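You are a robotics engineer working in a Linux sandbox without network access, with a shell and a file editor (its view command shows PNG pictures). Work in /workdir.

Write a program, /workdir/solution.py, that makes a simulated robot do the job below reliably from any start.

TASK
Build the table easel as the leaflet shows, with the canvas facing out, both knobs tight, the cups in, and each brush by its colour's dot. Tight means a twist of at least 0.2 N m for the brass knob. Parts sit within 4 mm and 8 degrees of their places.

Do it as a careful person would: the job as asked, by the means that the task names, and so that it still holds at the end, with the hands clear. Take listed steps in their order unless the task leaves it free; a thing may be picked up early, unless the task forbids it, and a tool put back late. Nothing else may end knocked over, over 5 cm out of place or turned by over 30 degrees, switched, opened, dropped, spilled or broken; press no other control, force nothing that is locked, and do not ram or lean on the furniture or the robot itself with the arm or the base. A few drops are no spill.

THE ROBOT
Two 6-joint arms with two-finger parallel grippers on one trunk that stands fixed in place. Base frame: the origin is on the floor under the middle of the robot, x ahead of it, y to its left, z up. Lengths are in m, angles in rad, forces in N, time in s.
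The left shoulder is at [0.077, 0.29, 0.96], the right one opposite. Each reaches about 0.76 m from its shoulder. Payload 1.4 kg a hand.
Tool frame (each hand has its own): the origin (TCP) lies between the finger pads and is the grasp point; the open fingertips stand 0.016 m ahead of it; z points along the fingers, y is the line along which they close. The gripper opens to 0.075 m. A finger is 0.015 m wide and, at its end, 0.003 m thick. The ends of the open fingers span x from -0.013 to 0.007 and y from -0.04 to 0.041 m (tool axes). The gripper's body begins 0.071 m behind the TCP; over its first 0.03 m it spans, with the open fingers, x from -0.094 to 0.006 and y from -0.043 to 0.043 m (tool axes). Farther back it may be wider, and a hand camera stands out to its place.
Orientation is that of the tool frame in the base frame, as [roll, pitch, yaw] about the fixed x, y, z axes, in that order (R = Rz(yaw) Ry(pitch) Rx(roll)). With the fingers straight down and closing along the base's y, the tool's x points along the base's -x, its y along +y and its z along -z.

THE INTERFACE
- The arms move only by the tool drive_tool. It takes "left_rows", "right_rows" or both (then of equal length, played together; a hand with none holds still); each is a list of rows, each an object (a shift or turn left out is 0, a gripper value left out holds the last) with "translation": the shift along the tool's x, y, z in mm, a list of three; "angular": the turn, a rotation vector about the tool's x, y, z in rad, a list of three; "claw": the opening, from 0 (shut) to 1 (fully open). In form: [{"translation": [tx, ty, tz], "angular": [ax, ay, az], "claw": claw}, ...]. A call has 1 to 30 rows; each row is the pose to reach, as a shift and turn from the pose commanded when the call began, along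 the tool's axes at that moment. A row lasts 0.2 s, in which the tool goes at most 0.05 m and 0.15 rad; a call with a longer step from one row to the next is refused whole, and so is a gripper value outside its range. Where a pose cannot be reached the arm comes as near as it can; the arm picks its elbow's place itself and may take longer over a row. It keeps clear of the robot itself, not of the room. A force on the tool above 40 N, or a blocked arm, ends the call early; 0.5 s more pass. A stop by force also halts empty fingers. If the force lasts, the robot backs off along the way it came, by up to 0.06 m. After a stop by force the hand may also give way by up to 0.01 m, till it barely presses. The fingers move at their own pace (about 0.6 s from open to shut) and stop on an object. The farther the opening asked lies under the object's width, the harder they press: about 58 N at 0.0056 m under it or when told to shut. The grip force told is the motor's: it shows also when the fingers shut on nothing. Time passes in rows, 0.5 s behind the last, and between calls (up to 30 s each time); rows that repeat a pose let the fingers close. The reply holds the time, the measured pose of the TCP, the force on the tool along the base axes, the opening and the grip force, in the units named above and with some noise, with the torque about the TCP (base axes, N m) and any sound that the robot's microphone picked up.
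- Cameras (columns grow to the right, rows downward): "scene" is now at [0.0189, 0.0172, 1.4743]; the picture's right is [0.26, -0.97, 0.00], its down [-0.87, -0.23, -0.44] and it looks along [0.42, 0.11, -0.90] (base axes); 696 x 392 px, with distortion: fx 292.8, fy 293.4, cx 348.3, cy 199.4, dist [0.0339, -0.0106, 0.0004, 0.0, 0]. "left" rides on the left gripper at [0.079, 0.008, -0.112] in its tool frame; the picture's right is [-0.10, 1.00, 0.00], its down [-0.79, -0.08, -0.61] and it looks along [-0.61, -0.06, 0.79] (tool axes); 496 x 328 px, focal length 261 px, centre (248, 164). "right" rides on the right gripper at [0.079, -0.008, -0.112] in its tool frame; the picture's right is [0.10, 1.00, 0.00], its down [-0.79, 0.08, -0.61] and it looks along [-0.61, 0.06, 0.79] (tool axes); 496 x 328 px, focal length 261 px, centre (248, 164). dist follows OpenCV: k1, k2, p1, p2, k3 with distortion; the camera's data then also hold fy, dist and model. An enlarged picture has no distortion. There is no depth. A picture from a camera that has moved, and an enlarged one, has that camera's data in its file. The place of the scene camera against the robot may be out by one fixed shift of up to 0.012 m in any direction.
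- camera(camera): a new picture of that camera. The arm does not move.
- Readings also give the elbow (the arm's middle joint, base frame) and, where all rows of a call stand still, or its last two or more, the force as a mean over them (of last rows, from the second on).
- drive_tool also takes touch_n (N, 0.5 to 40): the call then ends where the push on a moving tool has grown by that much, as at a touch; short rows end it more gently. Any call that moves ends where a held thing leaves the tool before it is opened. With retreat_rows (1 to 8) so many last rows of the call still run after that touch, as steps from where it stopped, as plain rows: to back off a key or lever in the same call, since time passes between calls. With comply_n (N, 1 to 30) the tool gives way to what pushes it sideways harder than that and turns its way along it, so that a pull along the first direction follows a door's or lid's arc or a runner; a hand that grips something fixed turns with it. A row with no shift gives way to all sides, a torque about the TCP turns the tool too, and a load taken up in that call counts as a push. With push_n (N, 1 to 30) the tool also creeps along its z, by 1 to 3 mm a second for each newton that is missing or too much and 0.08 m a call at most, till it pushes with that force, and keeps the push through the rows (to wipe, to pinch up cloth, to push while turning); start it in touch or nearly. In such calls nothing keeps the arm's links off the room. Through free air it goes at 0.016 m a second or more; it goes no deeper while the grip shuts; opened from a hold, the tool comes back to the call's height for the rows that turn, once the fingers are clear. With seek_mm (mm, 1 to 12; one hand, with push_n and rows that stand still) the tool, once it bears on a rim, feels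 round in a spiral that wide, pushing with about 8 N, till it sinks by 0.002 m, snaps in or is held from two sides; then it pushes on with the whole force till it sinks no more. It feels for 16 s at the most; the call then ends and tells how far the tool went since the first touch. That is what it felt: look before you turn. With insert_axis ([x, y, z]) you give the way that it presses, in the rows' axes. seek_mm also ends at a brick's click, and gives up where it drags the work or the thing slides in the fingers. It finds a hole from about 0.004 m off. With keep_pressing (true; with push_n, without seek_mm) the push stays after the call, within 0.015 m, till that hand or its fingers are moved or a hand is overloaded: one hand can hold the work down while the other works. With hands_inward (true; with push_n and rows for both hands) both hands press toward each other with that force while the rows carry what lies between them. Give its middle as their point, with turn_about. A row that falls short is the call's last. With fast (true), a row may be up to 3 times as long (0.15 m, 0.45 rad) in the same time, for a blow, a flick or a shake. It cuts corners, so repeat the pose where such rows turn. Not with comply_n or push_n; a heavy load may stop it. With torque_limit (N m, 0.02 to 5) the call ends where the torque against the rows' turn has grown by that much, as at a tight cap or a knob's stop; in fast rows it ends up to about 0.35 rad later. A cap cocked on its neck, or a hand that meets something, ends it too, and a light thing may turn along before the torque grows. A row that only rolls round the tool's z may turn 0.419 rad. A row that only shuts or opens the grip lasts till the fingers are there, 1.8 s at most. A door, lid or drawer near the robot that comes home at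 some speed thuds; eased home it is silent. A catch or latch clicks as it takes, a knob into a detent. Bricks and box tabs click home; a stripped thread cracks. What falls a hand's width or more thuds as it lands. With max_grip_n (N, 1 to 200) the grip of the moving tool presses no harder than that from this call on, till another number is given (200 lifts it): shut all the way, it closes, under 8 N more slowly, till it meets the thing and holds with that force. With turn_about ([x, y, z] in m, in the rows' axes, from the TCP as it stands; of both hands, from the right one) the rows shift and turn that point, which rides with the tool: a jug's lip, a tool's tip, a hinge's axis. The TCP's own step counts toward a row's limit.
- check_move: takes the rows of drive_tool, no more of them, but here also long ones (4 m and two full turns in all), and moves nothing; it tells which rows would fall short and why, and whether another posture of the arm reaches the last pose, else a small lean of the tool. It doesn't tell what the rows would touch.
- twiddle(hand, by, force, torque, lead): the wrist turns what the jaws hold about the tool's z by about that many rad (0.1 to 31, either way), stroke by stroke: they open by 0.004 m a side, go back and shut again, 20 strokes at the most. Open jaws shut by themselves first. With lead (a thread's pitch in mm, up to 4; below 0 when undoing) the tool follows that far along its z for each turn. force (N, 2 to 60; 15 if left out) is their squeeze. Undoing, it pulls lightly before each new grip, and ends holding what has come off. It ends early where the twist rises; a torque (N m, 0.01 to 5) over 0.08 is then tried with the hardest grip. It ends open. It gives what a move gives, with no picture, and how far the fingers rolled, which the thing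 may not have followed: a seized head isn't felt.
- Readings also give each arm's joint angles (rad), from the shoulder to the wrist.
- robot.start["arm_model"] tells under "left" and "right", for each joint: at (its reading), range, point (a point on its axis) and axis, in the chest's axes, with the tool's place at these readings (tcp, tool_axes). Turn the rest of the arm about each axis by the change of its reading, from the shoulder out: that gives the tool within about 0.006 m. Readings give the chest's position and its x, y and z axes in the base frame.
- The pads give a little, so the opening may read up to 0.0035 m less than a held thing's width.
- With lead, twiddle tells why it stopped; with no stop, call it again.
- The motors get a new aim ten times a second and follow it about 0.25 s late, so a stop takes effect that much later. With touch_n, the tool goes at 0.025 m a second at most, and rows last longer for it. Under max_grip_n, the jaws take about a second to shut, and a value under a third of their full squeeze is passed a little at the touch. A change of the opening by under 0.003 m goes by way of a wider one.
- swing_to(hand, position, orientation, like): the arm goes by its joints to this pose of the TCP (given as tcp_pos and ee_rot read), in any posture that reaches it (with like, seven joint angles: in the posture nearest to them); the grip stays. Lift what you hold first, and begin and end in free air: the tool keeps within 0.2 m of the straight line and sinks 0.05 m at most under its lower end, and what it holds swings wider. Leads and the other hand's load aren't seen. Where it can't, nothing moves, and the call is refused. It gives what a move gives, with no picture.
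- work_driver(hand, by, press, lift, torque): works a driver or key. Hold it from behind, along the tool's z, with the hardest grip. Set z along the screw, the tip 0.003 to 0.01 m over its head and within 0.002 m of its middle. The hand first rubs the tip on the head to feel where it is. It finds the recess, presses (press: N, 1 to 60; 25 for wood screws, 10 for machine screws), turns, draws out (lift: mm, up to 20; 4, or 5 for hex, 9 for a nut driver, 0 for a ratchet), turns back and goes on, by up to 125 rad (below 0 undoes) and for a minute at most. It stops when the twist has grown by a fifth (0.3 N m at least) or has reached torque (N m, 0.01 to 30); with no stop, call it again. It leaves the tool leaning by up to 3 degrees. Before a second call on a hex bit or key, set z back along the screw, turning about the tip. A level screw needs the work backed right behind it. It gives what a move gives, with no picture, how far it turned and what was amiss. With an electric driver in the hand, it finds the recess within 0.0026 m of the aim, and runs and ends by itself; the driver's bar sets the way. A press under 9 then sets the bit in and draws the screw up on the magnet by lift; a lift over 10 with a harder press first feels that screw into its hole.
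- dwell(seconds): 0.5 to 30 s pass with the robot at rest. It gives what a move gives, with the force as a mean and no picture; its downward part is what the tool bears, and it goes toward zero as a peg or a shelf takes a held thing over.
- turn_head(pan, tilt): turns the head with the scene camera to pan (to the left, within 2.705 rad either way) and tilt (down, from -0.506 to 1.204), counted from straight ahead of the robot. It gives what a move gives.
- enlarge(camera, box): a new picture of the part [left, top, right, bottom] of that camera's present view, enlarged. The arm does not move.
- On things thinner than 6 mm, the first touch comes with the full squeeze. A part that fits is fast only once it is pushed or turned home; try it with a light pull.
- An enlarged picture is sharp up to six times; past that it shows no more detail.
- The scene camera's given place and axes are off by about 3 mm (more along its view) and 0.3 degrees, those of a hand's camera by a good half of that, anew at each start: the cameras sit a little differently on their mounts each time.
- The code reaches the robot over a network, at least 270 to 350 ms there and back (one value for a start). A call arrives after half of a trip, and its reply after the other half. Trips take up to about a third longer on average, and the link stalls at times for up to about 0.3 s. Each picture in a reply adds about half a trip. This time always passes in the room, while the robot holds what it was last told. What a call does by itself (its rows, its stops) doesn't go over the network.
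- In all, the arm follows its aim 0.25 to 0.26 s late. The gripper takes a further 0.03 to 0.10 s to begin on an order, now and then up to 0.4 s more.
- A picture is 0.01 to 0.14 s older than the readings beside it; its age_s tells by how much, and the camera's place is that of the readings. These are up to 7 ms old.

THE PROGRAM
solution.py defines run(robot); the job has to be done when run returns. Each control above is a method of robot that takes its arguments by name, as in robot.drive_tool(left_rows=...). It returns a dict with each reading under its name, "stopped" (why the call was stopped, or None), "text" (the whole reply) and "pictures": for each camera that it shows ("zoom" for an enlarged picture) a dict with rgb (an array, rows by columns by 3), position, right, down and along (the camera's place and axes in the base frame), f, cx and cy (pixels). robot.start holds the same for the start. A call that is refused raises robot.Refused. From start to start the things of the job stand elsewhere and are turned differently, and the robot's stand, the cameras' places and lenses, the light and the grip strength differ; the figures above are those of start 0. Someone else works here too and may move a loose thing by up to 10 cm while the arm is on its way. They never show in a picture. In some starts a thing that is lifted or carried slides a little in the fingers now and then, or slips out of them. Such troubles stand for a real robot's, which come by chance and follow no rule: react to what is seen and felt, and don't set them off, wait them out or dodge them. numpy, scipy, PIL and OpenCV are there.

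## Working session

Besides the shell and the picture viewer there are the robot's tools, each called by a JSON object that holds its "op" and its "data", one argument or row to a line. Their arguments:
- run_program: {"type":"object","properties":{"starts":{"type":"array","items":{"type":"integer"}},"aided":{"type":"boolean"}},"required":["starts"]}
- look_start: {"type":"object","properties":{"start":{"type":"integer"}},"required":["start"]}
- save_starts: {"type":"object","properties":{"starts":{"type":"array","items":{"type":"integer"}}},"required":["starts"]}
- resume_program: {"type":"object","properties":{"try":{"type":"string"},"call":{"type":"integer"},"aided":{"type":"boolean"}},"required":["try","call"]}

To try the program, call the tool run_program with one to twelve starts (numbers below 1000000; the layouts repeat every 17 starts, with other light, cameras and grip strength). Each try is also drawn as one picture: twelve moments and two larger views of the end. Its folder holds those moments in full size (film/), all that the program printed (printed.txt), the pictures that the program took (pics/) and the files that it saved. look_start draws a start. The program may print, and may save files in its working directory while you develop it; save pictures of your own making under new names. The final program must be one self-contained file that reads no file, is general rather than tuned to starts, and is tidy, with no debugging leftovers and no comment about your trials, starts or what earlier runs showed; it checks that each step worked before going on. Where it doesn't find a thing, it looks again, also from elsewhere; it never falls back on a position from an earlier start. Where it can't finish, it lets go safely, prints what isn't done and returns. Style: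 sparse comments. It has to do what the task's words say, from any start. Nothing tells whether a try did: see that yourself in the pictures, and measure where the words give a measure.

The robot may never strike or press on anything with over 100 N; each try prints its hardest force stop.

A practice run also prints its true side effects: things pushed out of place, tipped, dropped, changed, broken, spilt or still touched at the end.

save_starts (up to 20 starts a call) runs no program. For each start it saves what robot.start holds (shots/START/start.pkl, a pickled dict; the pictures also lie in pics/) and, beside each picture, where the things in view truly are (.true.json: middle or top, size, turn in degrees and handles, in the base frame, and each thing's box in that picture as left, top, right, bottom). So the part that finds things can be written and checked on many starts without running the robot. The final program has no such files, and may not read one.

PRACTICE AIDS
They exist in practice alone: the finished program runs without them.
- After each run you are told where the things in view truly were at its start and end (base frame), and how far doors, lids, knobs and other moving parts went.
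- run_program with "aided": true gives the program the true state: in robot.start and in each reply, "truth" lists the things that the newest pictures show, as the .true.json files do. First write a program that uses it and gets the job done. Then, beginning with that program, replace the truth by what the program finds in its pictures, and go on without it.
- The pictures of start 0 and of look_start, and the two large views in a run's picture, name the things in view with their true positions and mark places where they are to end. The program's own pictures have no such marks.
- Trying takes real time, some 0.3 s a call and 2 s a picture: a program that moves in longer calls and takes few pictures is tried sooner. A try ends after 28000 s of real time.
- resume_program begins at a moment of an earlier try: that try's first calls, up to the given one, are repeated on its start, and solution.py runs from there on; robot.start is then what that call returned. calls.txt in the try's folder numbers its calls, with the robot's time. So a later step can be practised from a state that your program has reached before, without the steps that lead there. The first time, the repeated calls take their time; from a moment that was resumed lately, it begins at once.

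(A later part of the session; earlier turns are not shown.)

```bash
cd /workdir; ls -R runs/002_start0 | head -90; head -60 runs/002_start0/printed.txt | cut -c1-400; cat runs/002_start0/calls.txt
```

```text
runs/002_start0:
calls.txt
film
film.png
pics
printed.txt
solution.py

runs/002_start0/film:
00_0s.png
01_0s.png
02_4s.png
03_4s.png
04_4s.png
05_4s.png
06_9s.png
07_9s.png
08_9s.png
09_9s.png
10_12s.png
11_12s.png

runs/002_start0/pics:
000_left.json
000_left.png
000_right.json
000_right.png
000_scene.json
000_scene.png
003_scene.json
003_scene.png
004_zoom.json
004_zoom.png
005_zoom.json
005_zoom.png
006_zoom.json
006_zoom.png
007_zoom.json
007_zoom.png
008_zoom.json
008_zoom.png
009_zoom.json
009_zoom.png
010_zoom.json
010_zoom.png
011_zoom.json
011_zoom.png
012_zoom.json
012_zoom.png
013_zoom.json
013_zoom.png
015_zoom.json
015_zoom.png
016_zoom.json
016_zoom.png
017_zoom.json
017_zoom.png
018_zoom.json
018_zoom.png
/workdir/runs/002_start0 ['Refused', 'start']
time_s: 2.1
left_tcp_pos: [0.1505, 0.5808, 1.0011]
left_ee_rot: [3.129, 0.01, -2.143]
left_force: [-1.6, -5.7, -2.9]
left_torque: [0.06, 0.03, 0.0]
left_gripper_width: 0.0751
left_finger_force: 0.0
left_joint angles: [-1.22, 0.244, 0.0, 1.466, 1.419, 1.581, -0.222]
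left_elbow: [0.089, 0.379, 1.2158]
right_tcp_pos: [0.2523, -0.4752, 0.991]
right_ee_rot: [-3.129, 0.002, 3.138]
right_force: [-0.5, 0.4, 0.0]
right_torque: [0.01, -0.03, -0.01]
right_gripper_width: 0.0751
right_finger_force: 0.1
right_joint angles: [-0.634, 0.077, 0.0, 1.702, 1.354, 1.58, -0.63]
right_elbow: [0.0931, -0.324, 1.2229]
chest position: [-0.0001, -0.0, 0.9602]
chest axes: [[1.0, 0.0002, 0.0], [-0.0002, 1.0, 0.0], [0.0, 0.0, 1.0]]
head pan, tilt: [0.26, 1.117]
time_s: 3.6
left_tcp_pos: [0.1499, 0.5808, 1.0007]
left_ee_rot: [3.137, 0.011, -2.141]
left_force: [-0.3, -1.2, 0.4]
left_torque: [0.05, 0.03, 0.05]
left_gripper_width: 0.0751
left_finger_force: 0.2
left_joint angles: [-1.225, 0.244, 0.0, 1.466, 1.421, 1.574, -0.225]
left_elbow: [0.0879, 0.3788, 1.2162]
right_tcp_pos: [0.2525, -0.475, 0.991]
right_ee_rot: [-3.129, 0.002, 3.138]
right_force: [0.1, 0.9, -0.2]
right_torque: [0.0, 0.03, -0.02]
right_gripper_width: 0.0751
right_finger_force: 0.0
right_joint angles: [-0.632, 0.077, 0.0, 1.702, 1.354, 1.58, -0.63]
right_elbow: [0.0931, -0.324, 1.2229]
chest position: [-0.0001, -0.0, 0.9602]
chest axes: [[1.0, 0.0, 0.0], [0.0, 1.0, 0.0], [0.0, 0.0, 1.0]]
head pan, tilt: [0.298, 0.853]
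taken
3.16 times; it has an f, cx and cy of its own {'position': array([0.0362, 0.0252, 1.4947]), 'right': array([ 0.2939, -0.9558,  0.    ]), 'down': array([-0.7197, -0.2213, -0.6581]), 'along': array([ 0.629 ,  0.1934, -0.7529]), 'f': 925.3, 'cx': 401.9, 'cy': 343.5, 'age_s': 0.055, 'rgb': (390, 696, 3)}
8.69 times; it has an f, cx and cy of its own {'position': array([0.0362, 0.0252, 1.4947]), 'right': array([ 0.2939, -0.9558,  0.    ]), 'down': array([-0.7197, -0.2213, -0.6581]), 'along': array([ 0.629 ,  0.1934, -0.7529]), 'f': 2545.8, 'cx': 818.1, 'cy': 842.0, 'age_s': 0.053, 'rgb': (390, 696, 3)}
8.68 times; it has an f, cx and cy of its own {'position': array([0.0362, 0.0252, 1.4947]), 'right': array([ 0.2939, -0.9558,  0.    ]), 'down': array([-0.7197, -0.2213, -0.6581]), 'along': array([ 0.629 ,  0.1934, -0.7529]), 'f': 2541.2, 'cx': 791.7, 'cy': 668.9, 'age_s': 0.028, 'rgb': (390, 696, 3)}
8.69 times; it has an f, cx and cy of its own {'position': array([0.0362, 0.0252, 1.4947]), 'right': array([ 0.2939, -0.9558,  0.    ]), 'down': array([-0.7197, -0.2213, -0.6581]), 'along': array([ 0.629 ,  0.1934, -0.7529]), 'f': 2545.8, 'cx': 766.9, 'cy': 514.3, 'age_s': 0.046, 'rgb': (390, 696, 3)}
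8.71 times; it has an f, cx and cy of its own {'position': array([0.0362, 0.0252, 1.4947]), 'right': array([ 0.2939, -0.9558,  0.    ]), 'down': array([-0.7197, -0.2213, -0.6581]), 'along': array([ 0.629 ,  0.1934, -0.7529]), 'f': 2550.2, 'cx': 506.8, 'cy': 783.1, 'age_s': 0.031, 'rgb': (390, 696, 3)}
8.69 times; it has an f, cx and cy of its own {'position': array([0.0362, 0.0252, 1.4947]), 'right': array([ 0.2939, -0.9558,  0.    ]), 'down': array([-0.7197, -0.2213, -0.6581]), 'along': array([ 0.629 ,  0.1934, -0.7529]), 'f': 2545.8, 'cx': 498.1, 'cy': 609.8, 'age_s': 0.036, 'rgb': (390, 696, 3)}
8.68 times; it has an f, cx and cy of its own {'position': array([0.0362, 0.0252, 1.4947]), 'right': array([ 0.2939, -0.9558,  0.    ]), 'down': array([-0.7197, -0.2213, -0.6581]), 'along': array([ 0.629 ,  0.1934, -0.7529]), 'f': 2541.2, 'cx': 489.1, 'cy': 453.2, 'age_s': 0.031, 'rgb': (390, 696, 3)}
8.71 times; it has an f, cx and cy of its own {'position': array([0.0362, 0.0252, 1.4947]), 'right': array([ 0.2939, -0.9558,  0.    ]), 'down': array([-0.7197, -0.2213, -0.6581]), 'along': array([ 0.629 ,  0.1934, -0.7529]), 'f': 2550.2, 'cx': 185.5, 'cy': 722.6, 'age_s': 0.046, 'rgb': (390, 696, 3)}
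8.68 times; it has an f, cx and cy of its own {'position': array([0.0362, 0.0252, 1.4947]), 'right': array([ 0.2939, -0.9558,  0.    ]), 'down': array([-0.7197, -0.2213, -0.6581]), 'along': array([ 0.629 ,  0.1934, -0.7529]), 'f': 2541.2, 'cx': 194.5, 'cy': 548.4, 'age_s': 0.024, 'rgb': (390, 696, 3)}
8.68 times; it has an f, cx and cy of its own {'position': array([0.0362, 0.0252, 1.4947]), 'right': array([ 0.2939, -0.9558,  0.    ]), 'down': array([-0.7197, -0.2213, -0.6581]), 'along': array([ 0.629 ,  0.1934, -0.7529]), 'f': 2541.2, 'cx': 203.6, 'cy': 392.9, 'age_s': 0.032, 'rgb': (390, 696, 3)}
5.30 times; it has an f, cx and cy of its own {'position': array([0.0362, 0.0252, 1.4947]), 'right': array([ 0.2939, -0.9558,  0.    ]), 'down': array([-0.7197, -0.2213, -0.6581]), 'along': array([ 0.629 ,  0.1934, -0.7529]), 'f': 1551.0, 'cx': 238.6, 'cy': -56.1, 'age_s': 0.04, 'rgb': (390, 696, 3)}
4.95 times; it has an f, cx and cy of its own {'position': array([0.0362, 0.0252, 1.4947]), 'right': array([ 0.2939, -0.9558,  0.    ]), 'down': array([-0.7197, -0.2213, -0.6581]), 'along': array([ 0.629 ,  0.1934, -0.7529]), 'f': 1449.1, 'cx': 703.1, 'cy': 81.0, 'age_s': 0.045, 'rgb': (390, 696, 3)}
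3.88 times; it has an f, cx and cy of its own {'position': array([0.0362, 0.0252, 1.4947]), 'right': array([ 0.2939, -0.9558,  0.    ]), 'down': array([-0.7197, -0.2213, -0.6581]), 'along': array([ 0.629 ,  0.1934, -0.7529]), 'f': 1136.7, 'cx': -160.1, 'cy': -55.6, 'age_s': 0.05, 'rgb': (390, 696, 3)}
6.99 times; it has an f, cx and cy of its own {'position': array([0.0362, 0.0252, 1.4947]), 'right': array([ 0.2939, -0.9558,  0.    ]), 'down': array([-0.7197, -0.2213, -0.6581]), 'along': array([ 0.629 ,  0.1934, -0.7529]), 'f': 2047.7, 'cx': -473.2, 'cy': -555.5, 'age_s': 0.028, 'rgb': (390, 696, 3)}
1 2.1 s swing_to
2 3.6 s turn_head
3 4.1 s camera
4 4.6 s enlarge
5 5.1 s enlarge
6 5.6 s enlarge
7 6.1 s enlarge
8 6.7 s enlarge
9 7.2 s enlarge
10 7.7 s enlarge
11 8.3 s enlarge
12 8.8 s enlarge
13 9.4 s enlarge
14 9.9 s enlarge
15 10.4 s enlarge
16 10.9 s enlarge
17 11.4 s enlarge
```

View /workdir/runs/002_start0/film.png

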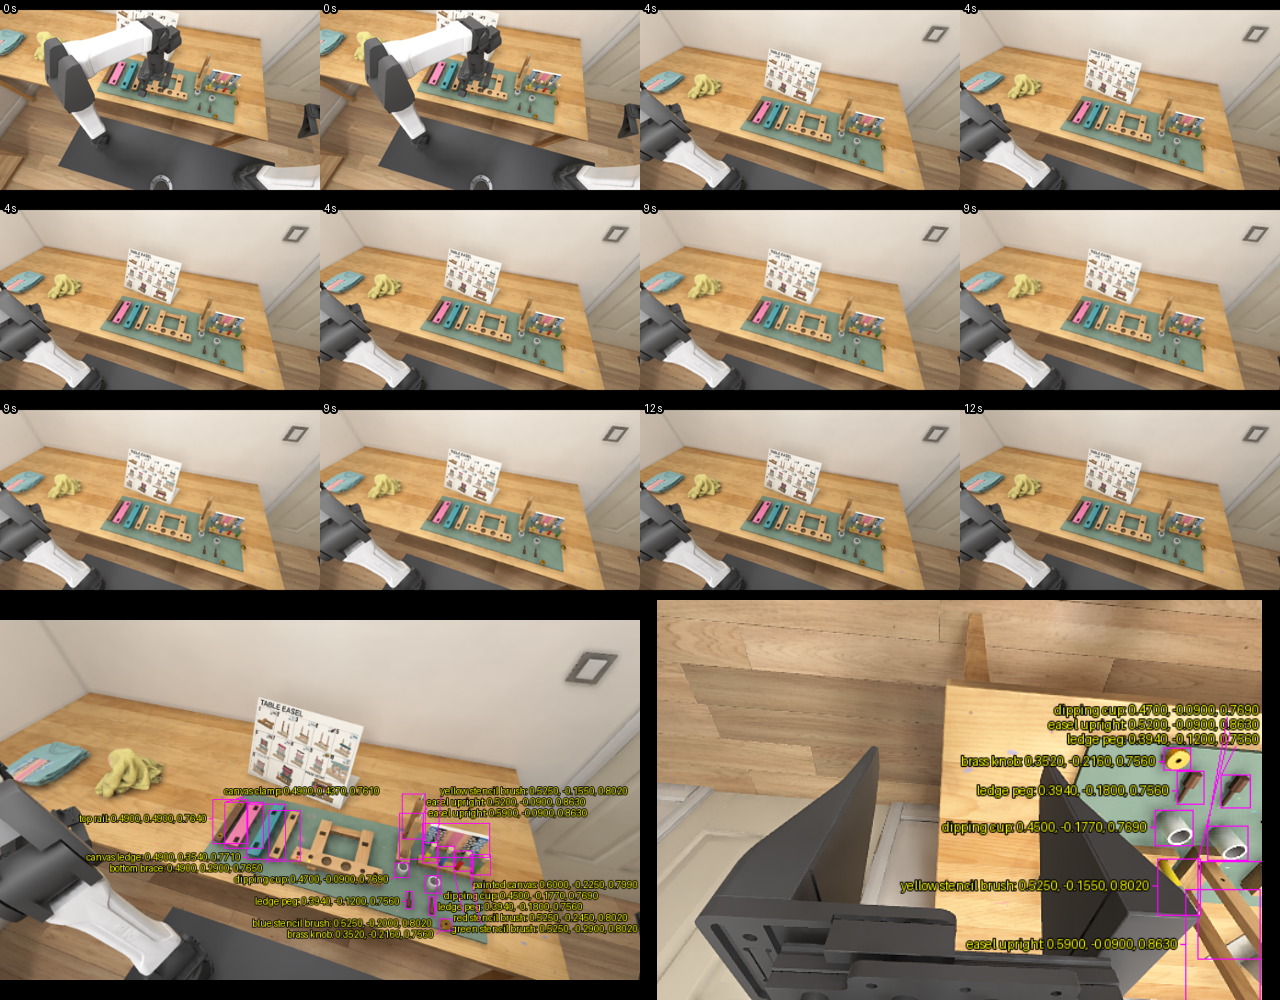

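```bash
cd /workdir && cat > mont.py <<'EOF'
import sys
from PIL import Image, ImageDraw
out=sys.argv[1]; cols=int(sys.argv[2]); sc=float(sys.argv[3]); fs=sys.argv[4:]
ims=[Image.open(f).convert('RGB') for f in fs]
ims=[i.resize((int(i.width*sc),int(i.height*sc)),Image.LANCZOS) if sc!=1 else i for i in ims]
w=max(i.width for i in ims); h=max(i.height for i in ims)
W=Image.new('RGB',(w*cols,h*((len(ims)+cols-1)//cols)))
for k,i in enumerate(ims):
    ImageDraw.Draw(i).text((2,2),fs[k].split('/')[-1],fill=(255,0,0))
    W.paste(i,(w*(k%cols),h*(k//cols)))
W.save(out)
EOF
P=runs/002_start0/pics; python3 mont.py tmp/a.png 1 2 $P/004_zoom.png; python3 mont.py tmp/b.png 2 1 $P/005_zoom.png $P/008_zoom.png $P/011_zoom.png $P/006_zoom.png $P/009_zoom.png $P/012_zoom.png $P/010_zoom.png $P/013_zoom.png;  python3 mont.py tmp/c.png 2 1 $P/01[5678]_zoom.png
```

```text
(no output)
```

View /workdir/tmp/b.png

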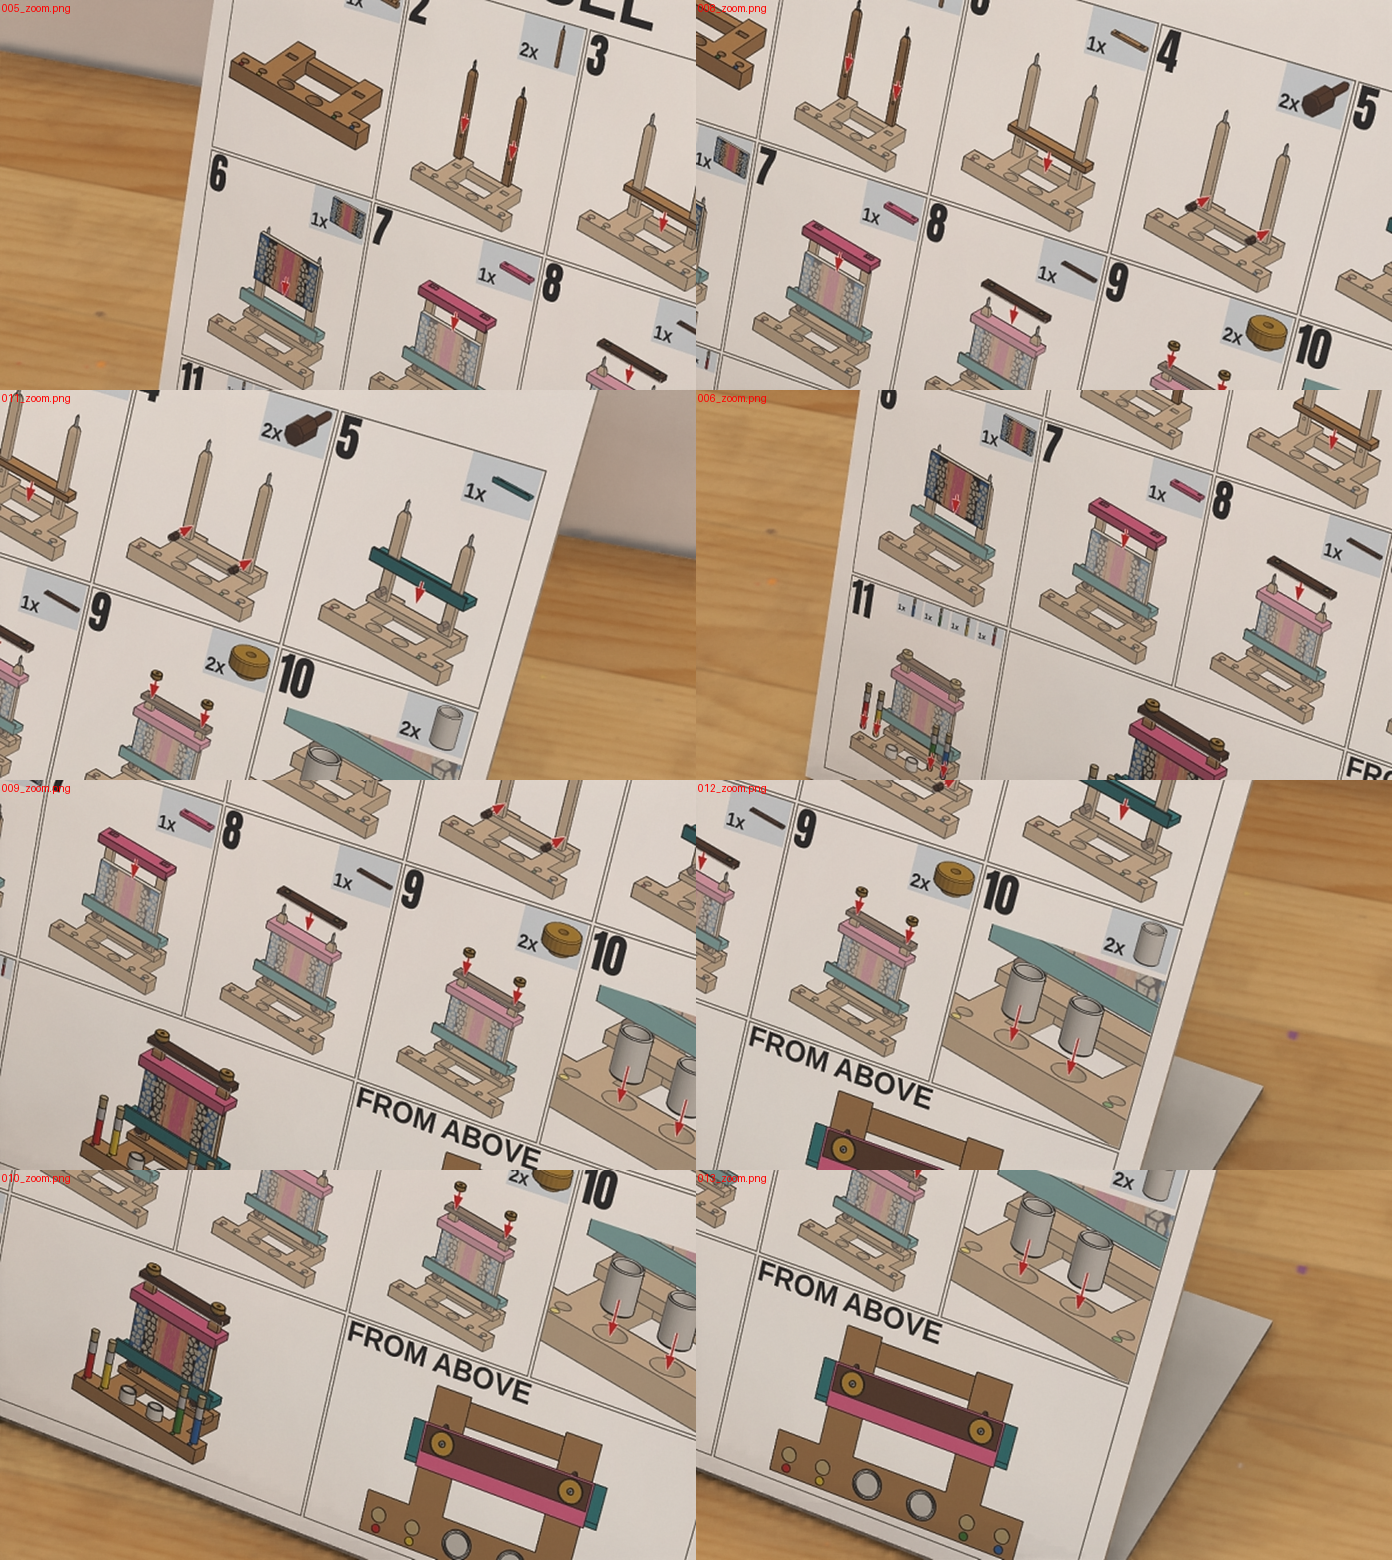

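View /workdir/tmp/c.png

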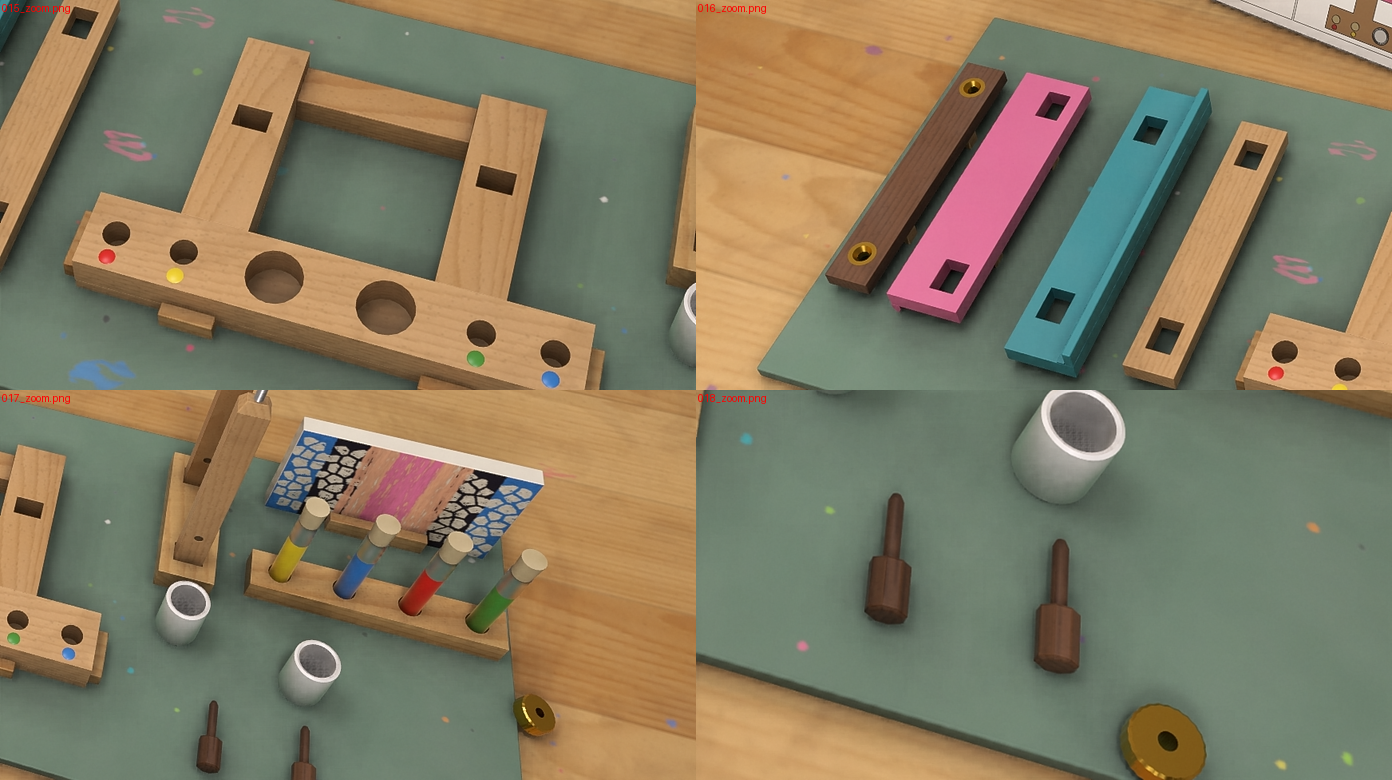

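```bash
cd /workdir
cat > solution.py <<'EOF'
import numpy as np, pickle, os, time
def run(robot):
    def show(r,t0,full=False):
        print('real %.2f'%(time.time()-t0), r['time_s'] if 'time_s' in r else '', r.get('left_tcp_pos'), r.get('left_ee_rot'), r.get('left_force'), r.get('left_joint angles'), r['stopped'], list(r.get('pictures',{})))
        if full: print(list(r)); print(r['text'])
    t=time.time(); r=robot.swing_to(hand='left',position=[0.35,0.2,0.92],orientation=[3.1416,0,3.1416]); show(r,t)
    t=time.time(); r=robot.dwell(seconds=1); show(r,t,True)
    t=time.time(); r=robot.drive_tool(left_rows=[{'translation':[0,0,10*i]} for i in range(1,5)]); show(r,t,True)
    t=time.time(); r=robot.dwell(seconds=1); show(r,t)
    t=time.time(); r=robot.dwell(seconds=10); show(r,t)
    for k in range(6):
        t=time.time(); r=robot.drive_tool(left_rows=[{'translation':[0,0.5,0]}]); show(r,t)
    for k in range(6):
        t=time.time(); r=robot.drive_tool(left_rows=[{'translation':[0,-0.5,0]}]); show(r,t)
    for k in range(6):
        t=time.time(); r=robot.drive_tool(left_rows=[{'translation':[1,0,0]}]); show(r,t)
    for k in range(6):
        t=time.time(); r=robot.drive_tool(left_rows=[{'translation':[-1,0,0]}]*4); show(r,t)
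    t=time.time(); r=robot.drive_tool(left_rows=[{'translation':[-3*i,0,0]} for i in range(1,31)]); show(r,t)
    t=time.time(); r=robot.dwell(seconds=1); show(r,t)
    t=time.time(); r=robot.check_move(left_rows=[{'translation':[-50*i,0,-30*i]} for i in range(1,8)]); show(r,t,True)
    t=time.time(); r=robot.camera(camera='left'); show(r,t,True)
    print(r.get('truth'))
    t=time.time(); r=robot.enlarge(camera='left',box=[150,50,350,250]); show(r,t,True)
    print({a:(b if a!='rgb' else b.shape) for a,b in r['pictures']['zoom'].items()})
    t=time.time(); r=robot.enlarge(camera='scene',box=[400,50,500,250]); show(r,t,True)
    print({a:(b if a!='rgb' else b.shape) for a,b in r['pictures']['zoom'].items()})
    t=time.time(); r=robot.enlarge(camera='scene',box=[500,190,530,220]); show(r,t,True)
    print({a:(b if a!='rgb' else b.shape) for a,b in r['pictures']['zoom'].items()})
    print(r.get('truth'))
EOF
```

```text
(no output)
```

{"op": "run_program", "data": {
  "starts": [0],
  "aided": true
}}

```text
start 0: the program ran to its end; ended at 58 s after 36 calls; force stops 0; side effects: none; picture: runs/003_start0/film.png
truly, at the start (base frame, m): easel upright middle [0.59, -0.09, 0.863], turned -90.0 degrees; ledge peg middle [0.394, -0.12, 0.756], turned -90.0 degrees; easel upright middle [0.52, -0.09, 0.863], turned -90.0 degrees; ledge peg middle [0.394, -0.18, 0.756], turned -90.0 degrees; bottom brace middle [0.49, 0.29, 0.765], turned 0.0 degrees; canvas ledge middle [0.49, 0.354, 0.771], turned 0.0 degrees; canvas clamp middle [0.49, 0.437, 0.761], turned -180.0 degrees; top rail middle [0.49, 0.49, 0.764], turned 0.0 degrees; painted canvas middle [0.6, -0.225, 0.799], turned -90.0 degrees; dipping cup middle [0.47, -0.09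, 0.769], turned 51.0 degrees; dipping cup middle [0.45, -0.177, 0.769], turned -90.0 degrees; red stencil brush middle [0.525, -0.245, 0.802], turned -90.0 degrees; yellow stencil brush middle [0.525, -0.155, 0.802], turned -90.0 degrees; green stencil brush middle [0.525, -0.29, 0.802], turned -90.0 degrees; blue stencil brush middle [0.525, -0.2, 0.802], turned -90.0 degrees; brass knob middle [0.352, -0.216, 0.756], turned 163.0 degrees
truly, at the end (base frame, m): easel upright middle [0.59, -0.09, 0.863], turned -90.0 degrees; ledge peg middle [0.394, -0.12, 0.756], turned -90.0 degrees; easel upright middle [0.52, -0.09, 0.863], turned -90.0 degrees; ledge peg middle [0.394, -0.18, 0.756], turned -90.0 degrees; bottom brace middle [0.49, 0.29, 0.765], turned 0.0 degrees; canvas ledge middle [0.49, 0.354, 0.771], turned 0.0 degrees; canvas clamp middle [0.49, 0.437, 0.761], turned -180.0 degrees; top rail middle [0.49, 0.49, 0.764], turned 0.0 degrees; painted canvas middle [0.6, -0.225, 0.799], turned -90.0 degrees; dipping cup middle [0.47, -0.09, 0.769], turned 51.0 degrees; dipping cup middle [0.45, -0.177, 0.769], turned -90.0 degrees; red stencil brush middle [0.525, -0.245, 0.802], turned -90.0 degrees; yellow stencil brush middle [0.525, -0.155, 0.802], turned -90.0 degrees; green stencil brush middle [0.525, -0.29, 0.802], turned -90.0 degrees; blue stencil brush middle [0.525, -0.2, 0.802], turned -90.0 degrees; brass knob middle [0.352, -0.216, 0.756], turned 163.0 degrees
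, -0.9665,  0.    ]), 'down': array([-0.8686, -0.2308, -0.4386]), 'along': array([ 0.4239,  0.1126, -0.8987]), 'f': 3839.5, 'cx': -1816.1, 'cy': 122.7, 'age_s': 0.034, 'rgb': (390, 696, 3)}
[{'name': 'easel upright', 'centre': [0.59, -0.09, 0.863], 'size': [0.02, 0.014, 0.228], 'yaw': -90.0, 'tilt': 0, 'foot_top_z': [0.749, 0.977]}, {'name': 'ledge peg', 'centre': [0.394, -0.12, 0.756], 'size': [0.014, 0.014, 0.048], 'yaw': -90.0, 'tilt': 90, 'foot_top_z': [0.749, 0.763]}, {'name': 'easel upright', 'centre': [0.52, -0.09, 0.863], 'size': [0.02, 0.014, 0.228], 'yaw': -90.0, 'tilt': 0, 'foot_top_z': [0.749, 0.977]}, {'name': 'ledge peg', 'centre': [0.394, -0.18, 0.756], 'size': [0.014, 0.014, 0.048], 'yaw': -90.0, 'tilt': 90, 'foot_top_z': [0.749, 0.763]}, {'name': 'bottom brace', 'centre': [0.49, 0.29, 0.765], 'size': [0.19, 0.032, 0.012], 'yaw': 0.0, 'tilt': 0, 'foot_top_z': [0.759, 0.771]}, {'name': 'canvas ledge', 'centre': [0.49, 0.354, 0.771], 'size': [0.21, 0.044, 0.024], 'yaw': 0.0, 'tilt': 0, 'foot_top_z': [0.759, 0.783]}, {'name': 'canvas clamp', 'centre': [0.49, 0.437, 0.761], 'size': [0.184, 0.046, 0.019], 'yaw': -180.0, 'tilt': 0, 'foot_top_z': [0.752, 0.771]}, {'name': 'top rail', 'centre': [0.49, 0.49, 0.764], 'size': [0.18, 0.028, 0.01], 'yaw': 0.0, 'tilt': 0, 'foot_top_z': [0.759, 0.769]}, {'name': 'painted canvas', 'centre': [0.6, -0.225, 0.799], 'size': [0.16, 0.013, 0.1], 'yaw': -90.0, 'tilt': 0, 'foot_top_z': [0.749, 0.849]}, {'name': 'dipping cup', 'centre': [0.47, -0.09, 0.769], 'size': [0.03, 0.03, 0.04], 'yaw': 51.0, 'tilt': 0, 'foot_top_z': [0.749, 0.789]}, {'name': 'dipping cup', 'centre': [0.45, -0.177, 0.769], 'size': [0.03, 0.03, 0.04], 'yaw': -90.0, 'tilt': 0, 'foot_top_z': [0.749, 0.789]}, {'name': 'red stencil brush', 'centre': [0.525, -0.245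, 0.802], 'size': [0.016, 0.016, 0.106], 'yaw': -90.0, 'tilt': 0, 'foot_top_z': [0.749, 0.855]}, {'name': 'yellow stencil brush', 'centre': [0.525, -0.155, 0.802], 'size': [0.016, 0.016, 0.106], 'yaw': -90.0, 'tilt': 0, 'foot_top_z': [0.749, 0.855]}, {'name': 'green stencil brush', 'centre': [0.525, -0.29, 0.802], 'size': [0.016, 0.016, 0.106], 'yaw': -90.0, 'tilt': 0, 'foot_top_z': [0.749, 0.855]}, {'name': 'blue stencil brush', 'centre': [0.525, -0.2, 0.802], 'size': [0.016, 0.016, 0.106], 'yaw': -90.0, 'tilt': 0, 'foot_top_z': [0.749, 0.855]}, {'name': 'brass knob', 'centre': [0.352, -0.216, 0.756], 'size': [0.026, 0.026, 0.014], 'yaw': 163.0, 'tilt': 0, 'foot_top_z': [0.749, 0.763]}]
```

```bash
cd /workdir; ls runs; cut -c1-900 runs/003*/printed.txt
```

```text
002_start0
003_start0
real 0.83 1.1 [0.3518, 0.2004, 0.9211] [3.14, 0.005, -3.138] [5.4, -2.3, 1.8] [0.29, 0.316, 0.0, 1.693, 1.129, 1.573, 0.293] None []
real 1.05 2.9 [0.3509, 0.2006, 0.9202] [3.14, 0.002, -3.138] [1.0, -0.4, 1.1] [0.29, 0.316, 0.0, 1.696, 1.129, 1.574, 0.293] None []
['stopped', 'text', 'time_s', 'left_tcp_pos', 'left_ee_rot', 'left_force', 'left_mean force', 'left_torque', 'left_gripper_width', 'left_finger_force', 'left_joint angles', 'left_elbow', 'right_tcp_pos', 'right_ee_rot', 'right_force', 'right_mean force', 'right_torque', 'right_gripper_width', 'right_finger_force', 'right_joint angles', 'right_elbow', 'chest position', 'chest axes', 'head pan, tilt', 'truth', 'pictures']
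time_s: 2.9
left_tcp_pos: [0.3509, 0.2006, 0.9202]
left_ee_rot: [3.14, 0.002, -3.138]
left_force: [1.0, -0.4, 1.1]
left_mean force: [1.17, -0.27, 0.57]
left_torque: [-0.03, -0.01, -0.02]
left_gripper_width: 0.0751
left_finger_force: 0.2
left_joint angles: [0.29, 0.316, 0.0, 1.696, 1.129, 1.574, 0.293]
left_elbow: [0.158, 0.271, 1.2108]
right_tcp_pos: [0.2526, -0.4749, 0.991]
right_ee_rot: [-3.129, 0.002, 3.138]
right_force: [0.1, 0.8, -0.2]
right_mean force: [-0.04, 0.26, -0.15]
right_torque: [-0.01, 0.0, 0.03]
right_gripper_width: 0.0751
right_finger_force: 0.1
right_joint angles: [-0.632, 0.077, 0.0, 1.702, 1.354, 1.58, -0.63]
right_elbow: [0.0931, -0.324, 1.2229]
chest position: [-0.0001, -0.0, 0.9602]
chest axes: [[1.0, 0.0, 0.0], [0.0, 1.0, 0.0], [0.0, 0.0, 1.0]]
head pan, tilt: [0.26, 1.117]
real 1.03 4.6 [0.3503, 0.2003, 0.8824] [3.14, 0.007, -3.14] [-2.1, 1.3, 0.7] [0.291, 0.349, 0.0, 1.806, 0.981, 1.574, 0.293] None []
['stopped', 'text', 'time_s', 'left_tcp_pos', 'left_ee_rot', 'left_force', 'left_torque', 'left_gripper_width', 'left_finger_force', 'left_joint angles', 'left_elbow', 'right_tcp_pos', 'right_ee_rot', 'right_force', 'right_torque', 'right_gripper_width', 'right_finger_force', 'right_joint angles', 'right_elbow', "left joints allow a turn about the tool's z of", 'chest position', 'chest axes', 'head pan, tilt', 'truth', 'pictures']
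time_s: 4.6
left_tcp_pos: [0.3503, 0.2003, 0.8824]
left_ee_rot: [3.14, 0.007, -3.14]
left_force: [-2.1, 1.3, 0.7]
left_torque: [0.03, 0.0, -0.01]
left_gripper_width: 0.0751
left_finger_force: 0.1
left_joint angles: [0.291, 0.349, 0.0, 1.806, 0.981, 1.574, 0.293]
left_elbow: [0.1661, 0.2681, 1.208]
right_tcp_pos: [0.2525, -0.475, 0.991]
right_ee_rot: [-3.129, 0.002, 3.138]
right_force: [-0.3, 0.3, -0.7]
right_torque: [-0.01, 0.01, 0.01]
right_gripper_width: 0.0751
right_finger_force: 0.1
right_joint angles: [-0.632, 0.077, 0.0, 1.702, 1.354, 1.58, -0.63]
right_elbow: [0.0931, -0.324, 1.2229]
left joints allow a turn about the tool's z of: [2.443, -1.745]
chest position: [-0.0001, -0.0, 0.9602]
chest axes: [[1.0, 0.0, 0.0], [0.0, 1.0, 0.0], [0.0, 0.0, 1.0]]
head pan, tilt: [0.26, 1.117]
real 1.26 6.4 [0.3504, 0.2005, 0.8825] [3.14, 0.007, -3.14] [0.1, -0.7, -0.6] [0.29, 0.349, 0.0, 1.806, 0.981, 1.574, 0.293] None []
real 6.40 17.2 [0.3502, 0.2005, 0.8823] [3.14, 0.005, -3.14] [-0.1, -0.8, -0.1] [0.29, 0.349, 0.0, 1.806, 0.981, 1.574, 0.293] None []
real 1.37 18.3 [0.3502, 0.2005, 0.8823] [3.14, 0.005, -3.14] [-1.2, 0.3, 0.3] [0.29, 0.349, 0.0, 1.806, 0.981, 1.574, 0.293] None []
real 0.72 19.4 [0.35, 0.2013, 0.8814] [3.14, 0.005, -3.14] [1.5, -0.5, 1.1] [0.288, 0.349, 0.0, 1.81, 0.977, 1.574, 0.29] None []
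real 0.75 20.5 [0.35, 0.2013, 0.8813] [3.14, 0.003, -3.14] [-0.8, 0.2, 0.3] [0.288, 0.349, 0.0, 1.81, 0.979, 1.574, 0.291] None []
real 0.71 21.5 [0.3498, 0.2023, 0.8817] [3.14, 0.003, -3.14] [-0.1, -0.2, -0.9] [0.286, 0.349, 0.0, 1.81, 0.979, 1.574, 0.288] None []
real 0.72 22.6 [0.3499, 0.2023, 0.8817] [3.14, 0.003, -3.14] [-1.1, -0.1, -0.3] [0.286, 0.349, 0.0, 1.81, 0.979, 1.574, 0.288] None []
real 1.36 23.6 [0.3502, 0.2026, 0.8814] [3.14, 0.003, -3.14] [-0.5, -0.8, -0.2] [0.284, 0.349, 0.0, 1.81, 0.979, 1.574, 0.284] None []
real 0.67 24.7 [0.3504, 0.2024, 0.8813] [3.14, 0.003, -3.14] [-1.1, -0.3, 0.6] [0.284, 0.349, 0.0, 1.81, 0.979, 1.574, 0.286] None []
real 0.68 25.7 [0.3504, 0.2025, 0.8813] [3.14, 0.003, -3.14] [-1.0, 0.3, 0.0] [0.284, 0.349, 0.0, 1.81, 0.979, 1.574, 0.286] None []
real 0.66 26.8 [0.3503, 0.2019, 0.8815] [3.14, 0.003, -3.142] [-0.4, -0.2, 0.7] [0.286, 0.349, 0.0, 1.81, 0.979, 1.574, 0.286] None []
real 0.64 27.8 [0.3503, 0.2019, 0.8814] [3.14, 0.003, -3.142] [-1.5, 0.8, 0.0] [0.286, 0.349, 0.0, 1.81, 0.979, 1.574, 0.286] None []
real 1.60 28.9 [0.3499, 0.2012, 0.8812] [3.14, 0.003, 3.14] [0.2, -0.1, 0.8] [0.29, 0.349, 0.0, 1.81, 0.979, 1.574, 0.288] None []
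real 0.64 29.9 [0.35, 0.2015, 0.8812] [3.14, 0.003, 3.142] [0.9, 0.2, -0.1] [0.288, 0.349, 0.0, 1.81, 0.979, 1.574, 0.288] None []
real 0.68 31.0 [0.35, 0.2014, 0.8812] [3.14, 0.003, 3.142] [-0.2, -0.1, 0.3] [0.288, 0.349, 0.0, 1.81, 0.979, 1.574, 0.288] None []
real 0.68 32.1 [0.3486, 0.2012, 0.8803] [3.138, 0.0, -3.141] [1.6, -0.3, 0.4] [0.29, 0.349, 0.0, 1.817, 0.977, 1.574, 0.29] None []
real 0.79 33.1 [0.3472, 0.2015, 0.8797] [3.138, -0.002, -3.141] [0.8, -0.4, 0.7] [0.29, 0.349, 0.0, 1.82, 0.976, 1.574, 0.291] None []
real 1.57 34.2 [0.3462, 0.2011, 0.8792] [3.138, -0.002, -3.141] [2.1, 0.6, -0.7] [0.291, 0.346, 0.0, 1.827, 0.972, 1.574, 0.291] None []
real 0.93 35.2 [0.3446, 0.2018, 0.8789] [3.138, -0.002, -3.141] [1.3, -0.4, 0.3] [0.291, 0.34, 0.0, 1.834, 0.97, 1.574, 0.291] None []
real 0.93 36.3 [0.3433, 0.2017, 0.8792] [3.138, -0.004, -3.14] [-3.1, 1.3, -0.5] [0.293, 0.337, 0.0, 1.84, 0.97, 1.573, 0.293] None []
real 1.38 38.0 [0.3432, 0.2013, 0.8792] [3.138, -0.004, 3.142] [-0.4, 0.7, 0.1] [0.295, 0.337, 0.0, 1.84, 0.97, 1.573, 0.295] None []
real 1.06 39.7 [0.3453, 0.2009, 0.8804] [3.14, 0.004, -3.14] [-1.0, 0.5, -0.4] [0.293, 0.337, 0.0, 1.833, 0.97, 1.573, 0.295] None []
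real 2.28 41.3 [0.3466, 0.2006, 0.8803] [3.14, 0.004, -3.14] [-1.0, 0.3, 0.0] [0.293, 0.34, 0.0, 1.827, 0.972, 1.573, 0.295] None []
real 1.64 42.9 [0.3473, 0.2007, 0.8805] [3.14, 0.004, -3.14] [-1.1, 1.1, -0.4] [0.293, 0.344, 0.0, 1.822, 0.974, 1.573, 0.295] None []
real 1.34 44.6 [0.3482, 0.2004, 0.881] [3.14, 0.004, -3.14] [-1.1, 1.5, 0.1] [0.291, 0.346, 0.0, 1.817, 0.976, 1.573, 0.295] None []
real 0.99 46.3 [0.3496, 0.2004, 0.8811] [3.14, 0.004, -3.14] [-2.0, 0.0, 0.1] [0.291, 0.349, 0.0, 1.812, 0.977, 1.573, 0.293] None []
real 5.73 53.1 [0.4396, 0.1999, 0.8815] [3.138, 0.004, -3.14] [-9.0, 1.3, -1.5] [0.234, 0.681, 0.0, 1.304, 1.155, 1.574, 0.234] None []
real 1.86 55.0 [0.4398, 0.1997, 0.8818] [3.14, 0.005, -3.14] [-1.8, 0.3, 0.0] [0.234, 0.679, 0.0, 1.302, 1.155, 1.574, 0.234] None []
real 0.39  None None None None None []
['stopped', 'text', 'left hand would fall short', 'truth', 'pictures']
left hand would fall short: row 2, 3, 4, 5, 6, 7 (row 2: joint 4 at its end (1 is at the shoulder); short by 0.05 m and 0.0 rad; no clear posture reaches the last pose from here)
real 1.08  None None None None None ['left']
['stopped', 'text', 'taken', 'truth', 'pictures']
taken
[{'name': 'easel upright', 'centre': [0.59, -0.09, 0.863], 'size': [0.02, 0.014, 0.228], 'yaw': -90.0, 'tilt': 0, 'foot_top_z': [0.749, 0.977]}, {'name': 'ledge peg', 'centre': [0.394, -0.12, 0.756], 'size': [0.014, 0.014, 0.048], 'yaw': -90.0, 'tilt': 90, 'foot_top_z': [0.749, 0.763]}, {'name': 'easel upright', 'centre': [0.52, -0.09, 0.863], 'size': [0.02, 0.014, 0.228], 'yaw': -90.0, 'tilt': 0, 'foot_top_z': [0.749, 0.977]}, {'name': 'ledge peg', 'centre': [0.394, -0.18, 0.756], 'size': [0.014, 0.014, 0.048], 'yaw': -90.0, 'tilt': 90, 'foot_top_z': [0.749, 0.763]}, {'name': 'bottom brace', 'centre':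 [0.49, 0.29, 0.765], 'size': [0.19, 0.032, 0.012], 'yaw': 0.0, 'tilt': 0, 'foot_top_z': [0.759, 0.771]}, {'name': 'canvas ledge', 'centre': [0.49, 0.354, 0.771], 'size': [0.21, 0.044, 0.024], 'yaw': 0.0, 'tilt': 0, 'foot_top_z': [0.759, 0.783]}, {'name': 'canvas clamp', 'centre': [0.49, 0.
real 1.04  None None None None None ['zoom']
['stopped', 'text', '1.64 times; it has an f, cx and cy of its own', 'truth', 'pictures']
1.64 times; it has an f, cx and cy of its own
{'position': array([0.361 , 0.2068, 0.993 ]), 'right': array([0.0952, 0.9954, 0.0055]), 'down': array([ 0.7839, -0.0784,  0.6159]), 'along': array([ 0.6134, -0.0543, -0.7878]), 'f': 428.3, 'cx': 244.7, 'cy': 187.0, 'age_s': 0.029, 'rgb': (328, 496, 3)}
real 1.34  None None None None None ['zoom']
['stopped', 'text', '1.96 times; it has an f, cx and cy of its own', 'truth', 'pictures']
1.96 times; it has an f, cx and cy of its own
{'position': array([0.019 , 0.0172, 1.4743]), 'right': array([ 0.2568, -0.9665,  0.    ]), 'down': array([-0.8686, -0.2308, -0.4386]), 'along': array([ 0.4239,  0.1126, -0.8987]), 'f': 575.3, 'cx': 149.8, 'cy': 290.4, 'age_s': 0.055, 'rgb': (390, 696, 3)}
real 0.89  None None None None None ['zoom']
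['stopped', 'text', '13.11 times; it has an f, cx and cy of its own', 'truth', 'pictures']
13.11 times; it has an f, cx and cy of its own
{'position': array([0.019 , 0.0172, 1.4743]), 'right': array([ 0.2568, -0.9665,  0.    ]), 'down': array([-0.8686, -0.2308, -0.4386]), 'along': array([ 0.4239,  0.1126, -0.8987]), 'f': 3839.5, 'cx': -1816.1, 'cy': 122.7, 'age_s': 0.034, 'rgb': (390, 696, 3)}
[{'name': 'easel upright', 'centre': [0.59, -0.09, 0.863], 'size': [0.02, 0.014, 0.228], 'yaw': -90.0, 'tilt': 0, 'foot_top_z': [0.749, 0.977]}, {'name': 'ledge peg', 'centre': [0.394, -0.12, 0.756], 'size': [0.014, 0.014, 0.048], 'yaw': -90.0, 'tilt': 90, 'foot_top_z': [0.749, 0.763]}, {'name': 'easel upright', 'centre': [0.52, -0.09, 0.863], 'size': [0.02, 0.014, 0.228], 'yaw': -90.0, 'tilt': 0, 'foot_top_z': [0.749, 0.977]}, {'name': 'ledge peg', 'centre': [0.394, -0.18, 0.756], 'size': [0.014, 0.014, 0.048], 'yaw': -90.0, 'tilt': 90, 'foot_top_z': [0.749, 0.763]}, {'name': 'bottom brace', 'centre': [0.49, 0.29, 0.765], 'size': [0.19, 0.032, 0.012], 'yaw': 0.0, 'tilt': 0, 'foot_top_z': [0.759, 0.771]}, {'name': 'canvas ledge', 'centre': [0.49, 0.354, 0.771], 'size': [0.21, 0.044, 0.024], 'yaw': 0.0, 'tilt': 0, 'foot_top_z': [0.759, 0.783]}, {'name': 'canvas clamp', 'centre': [0.49, 0.
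```

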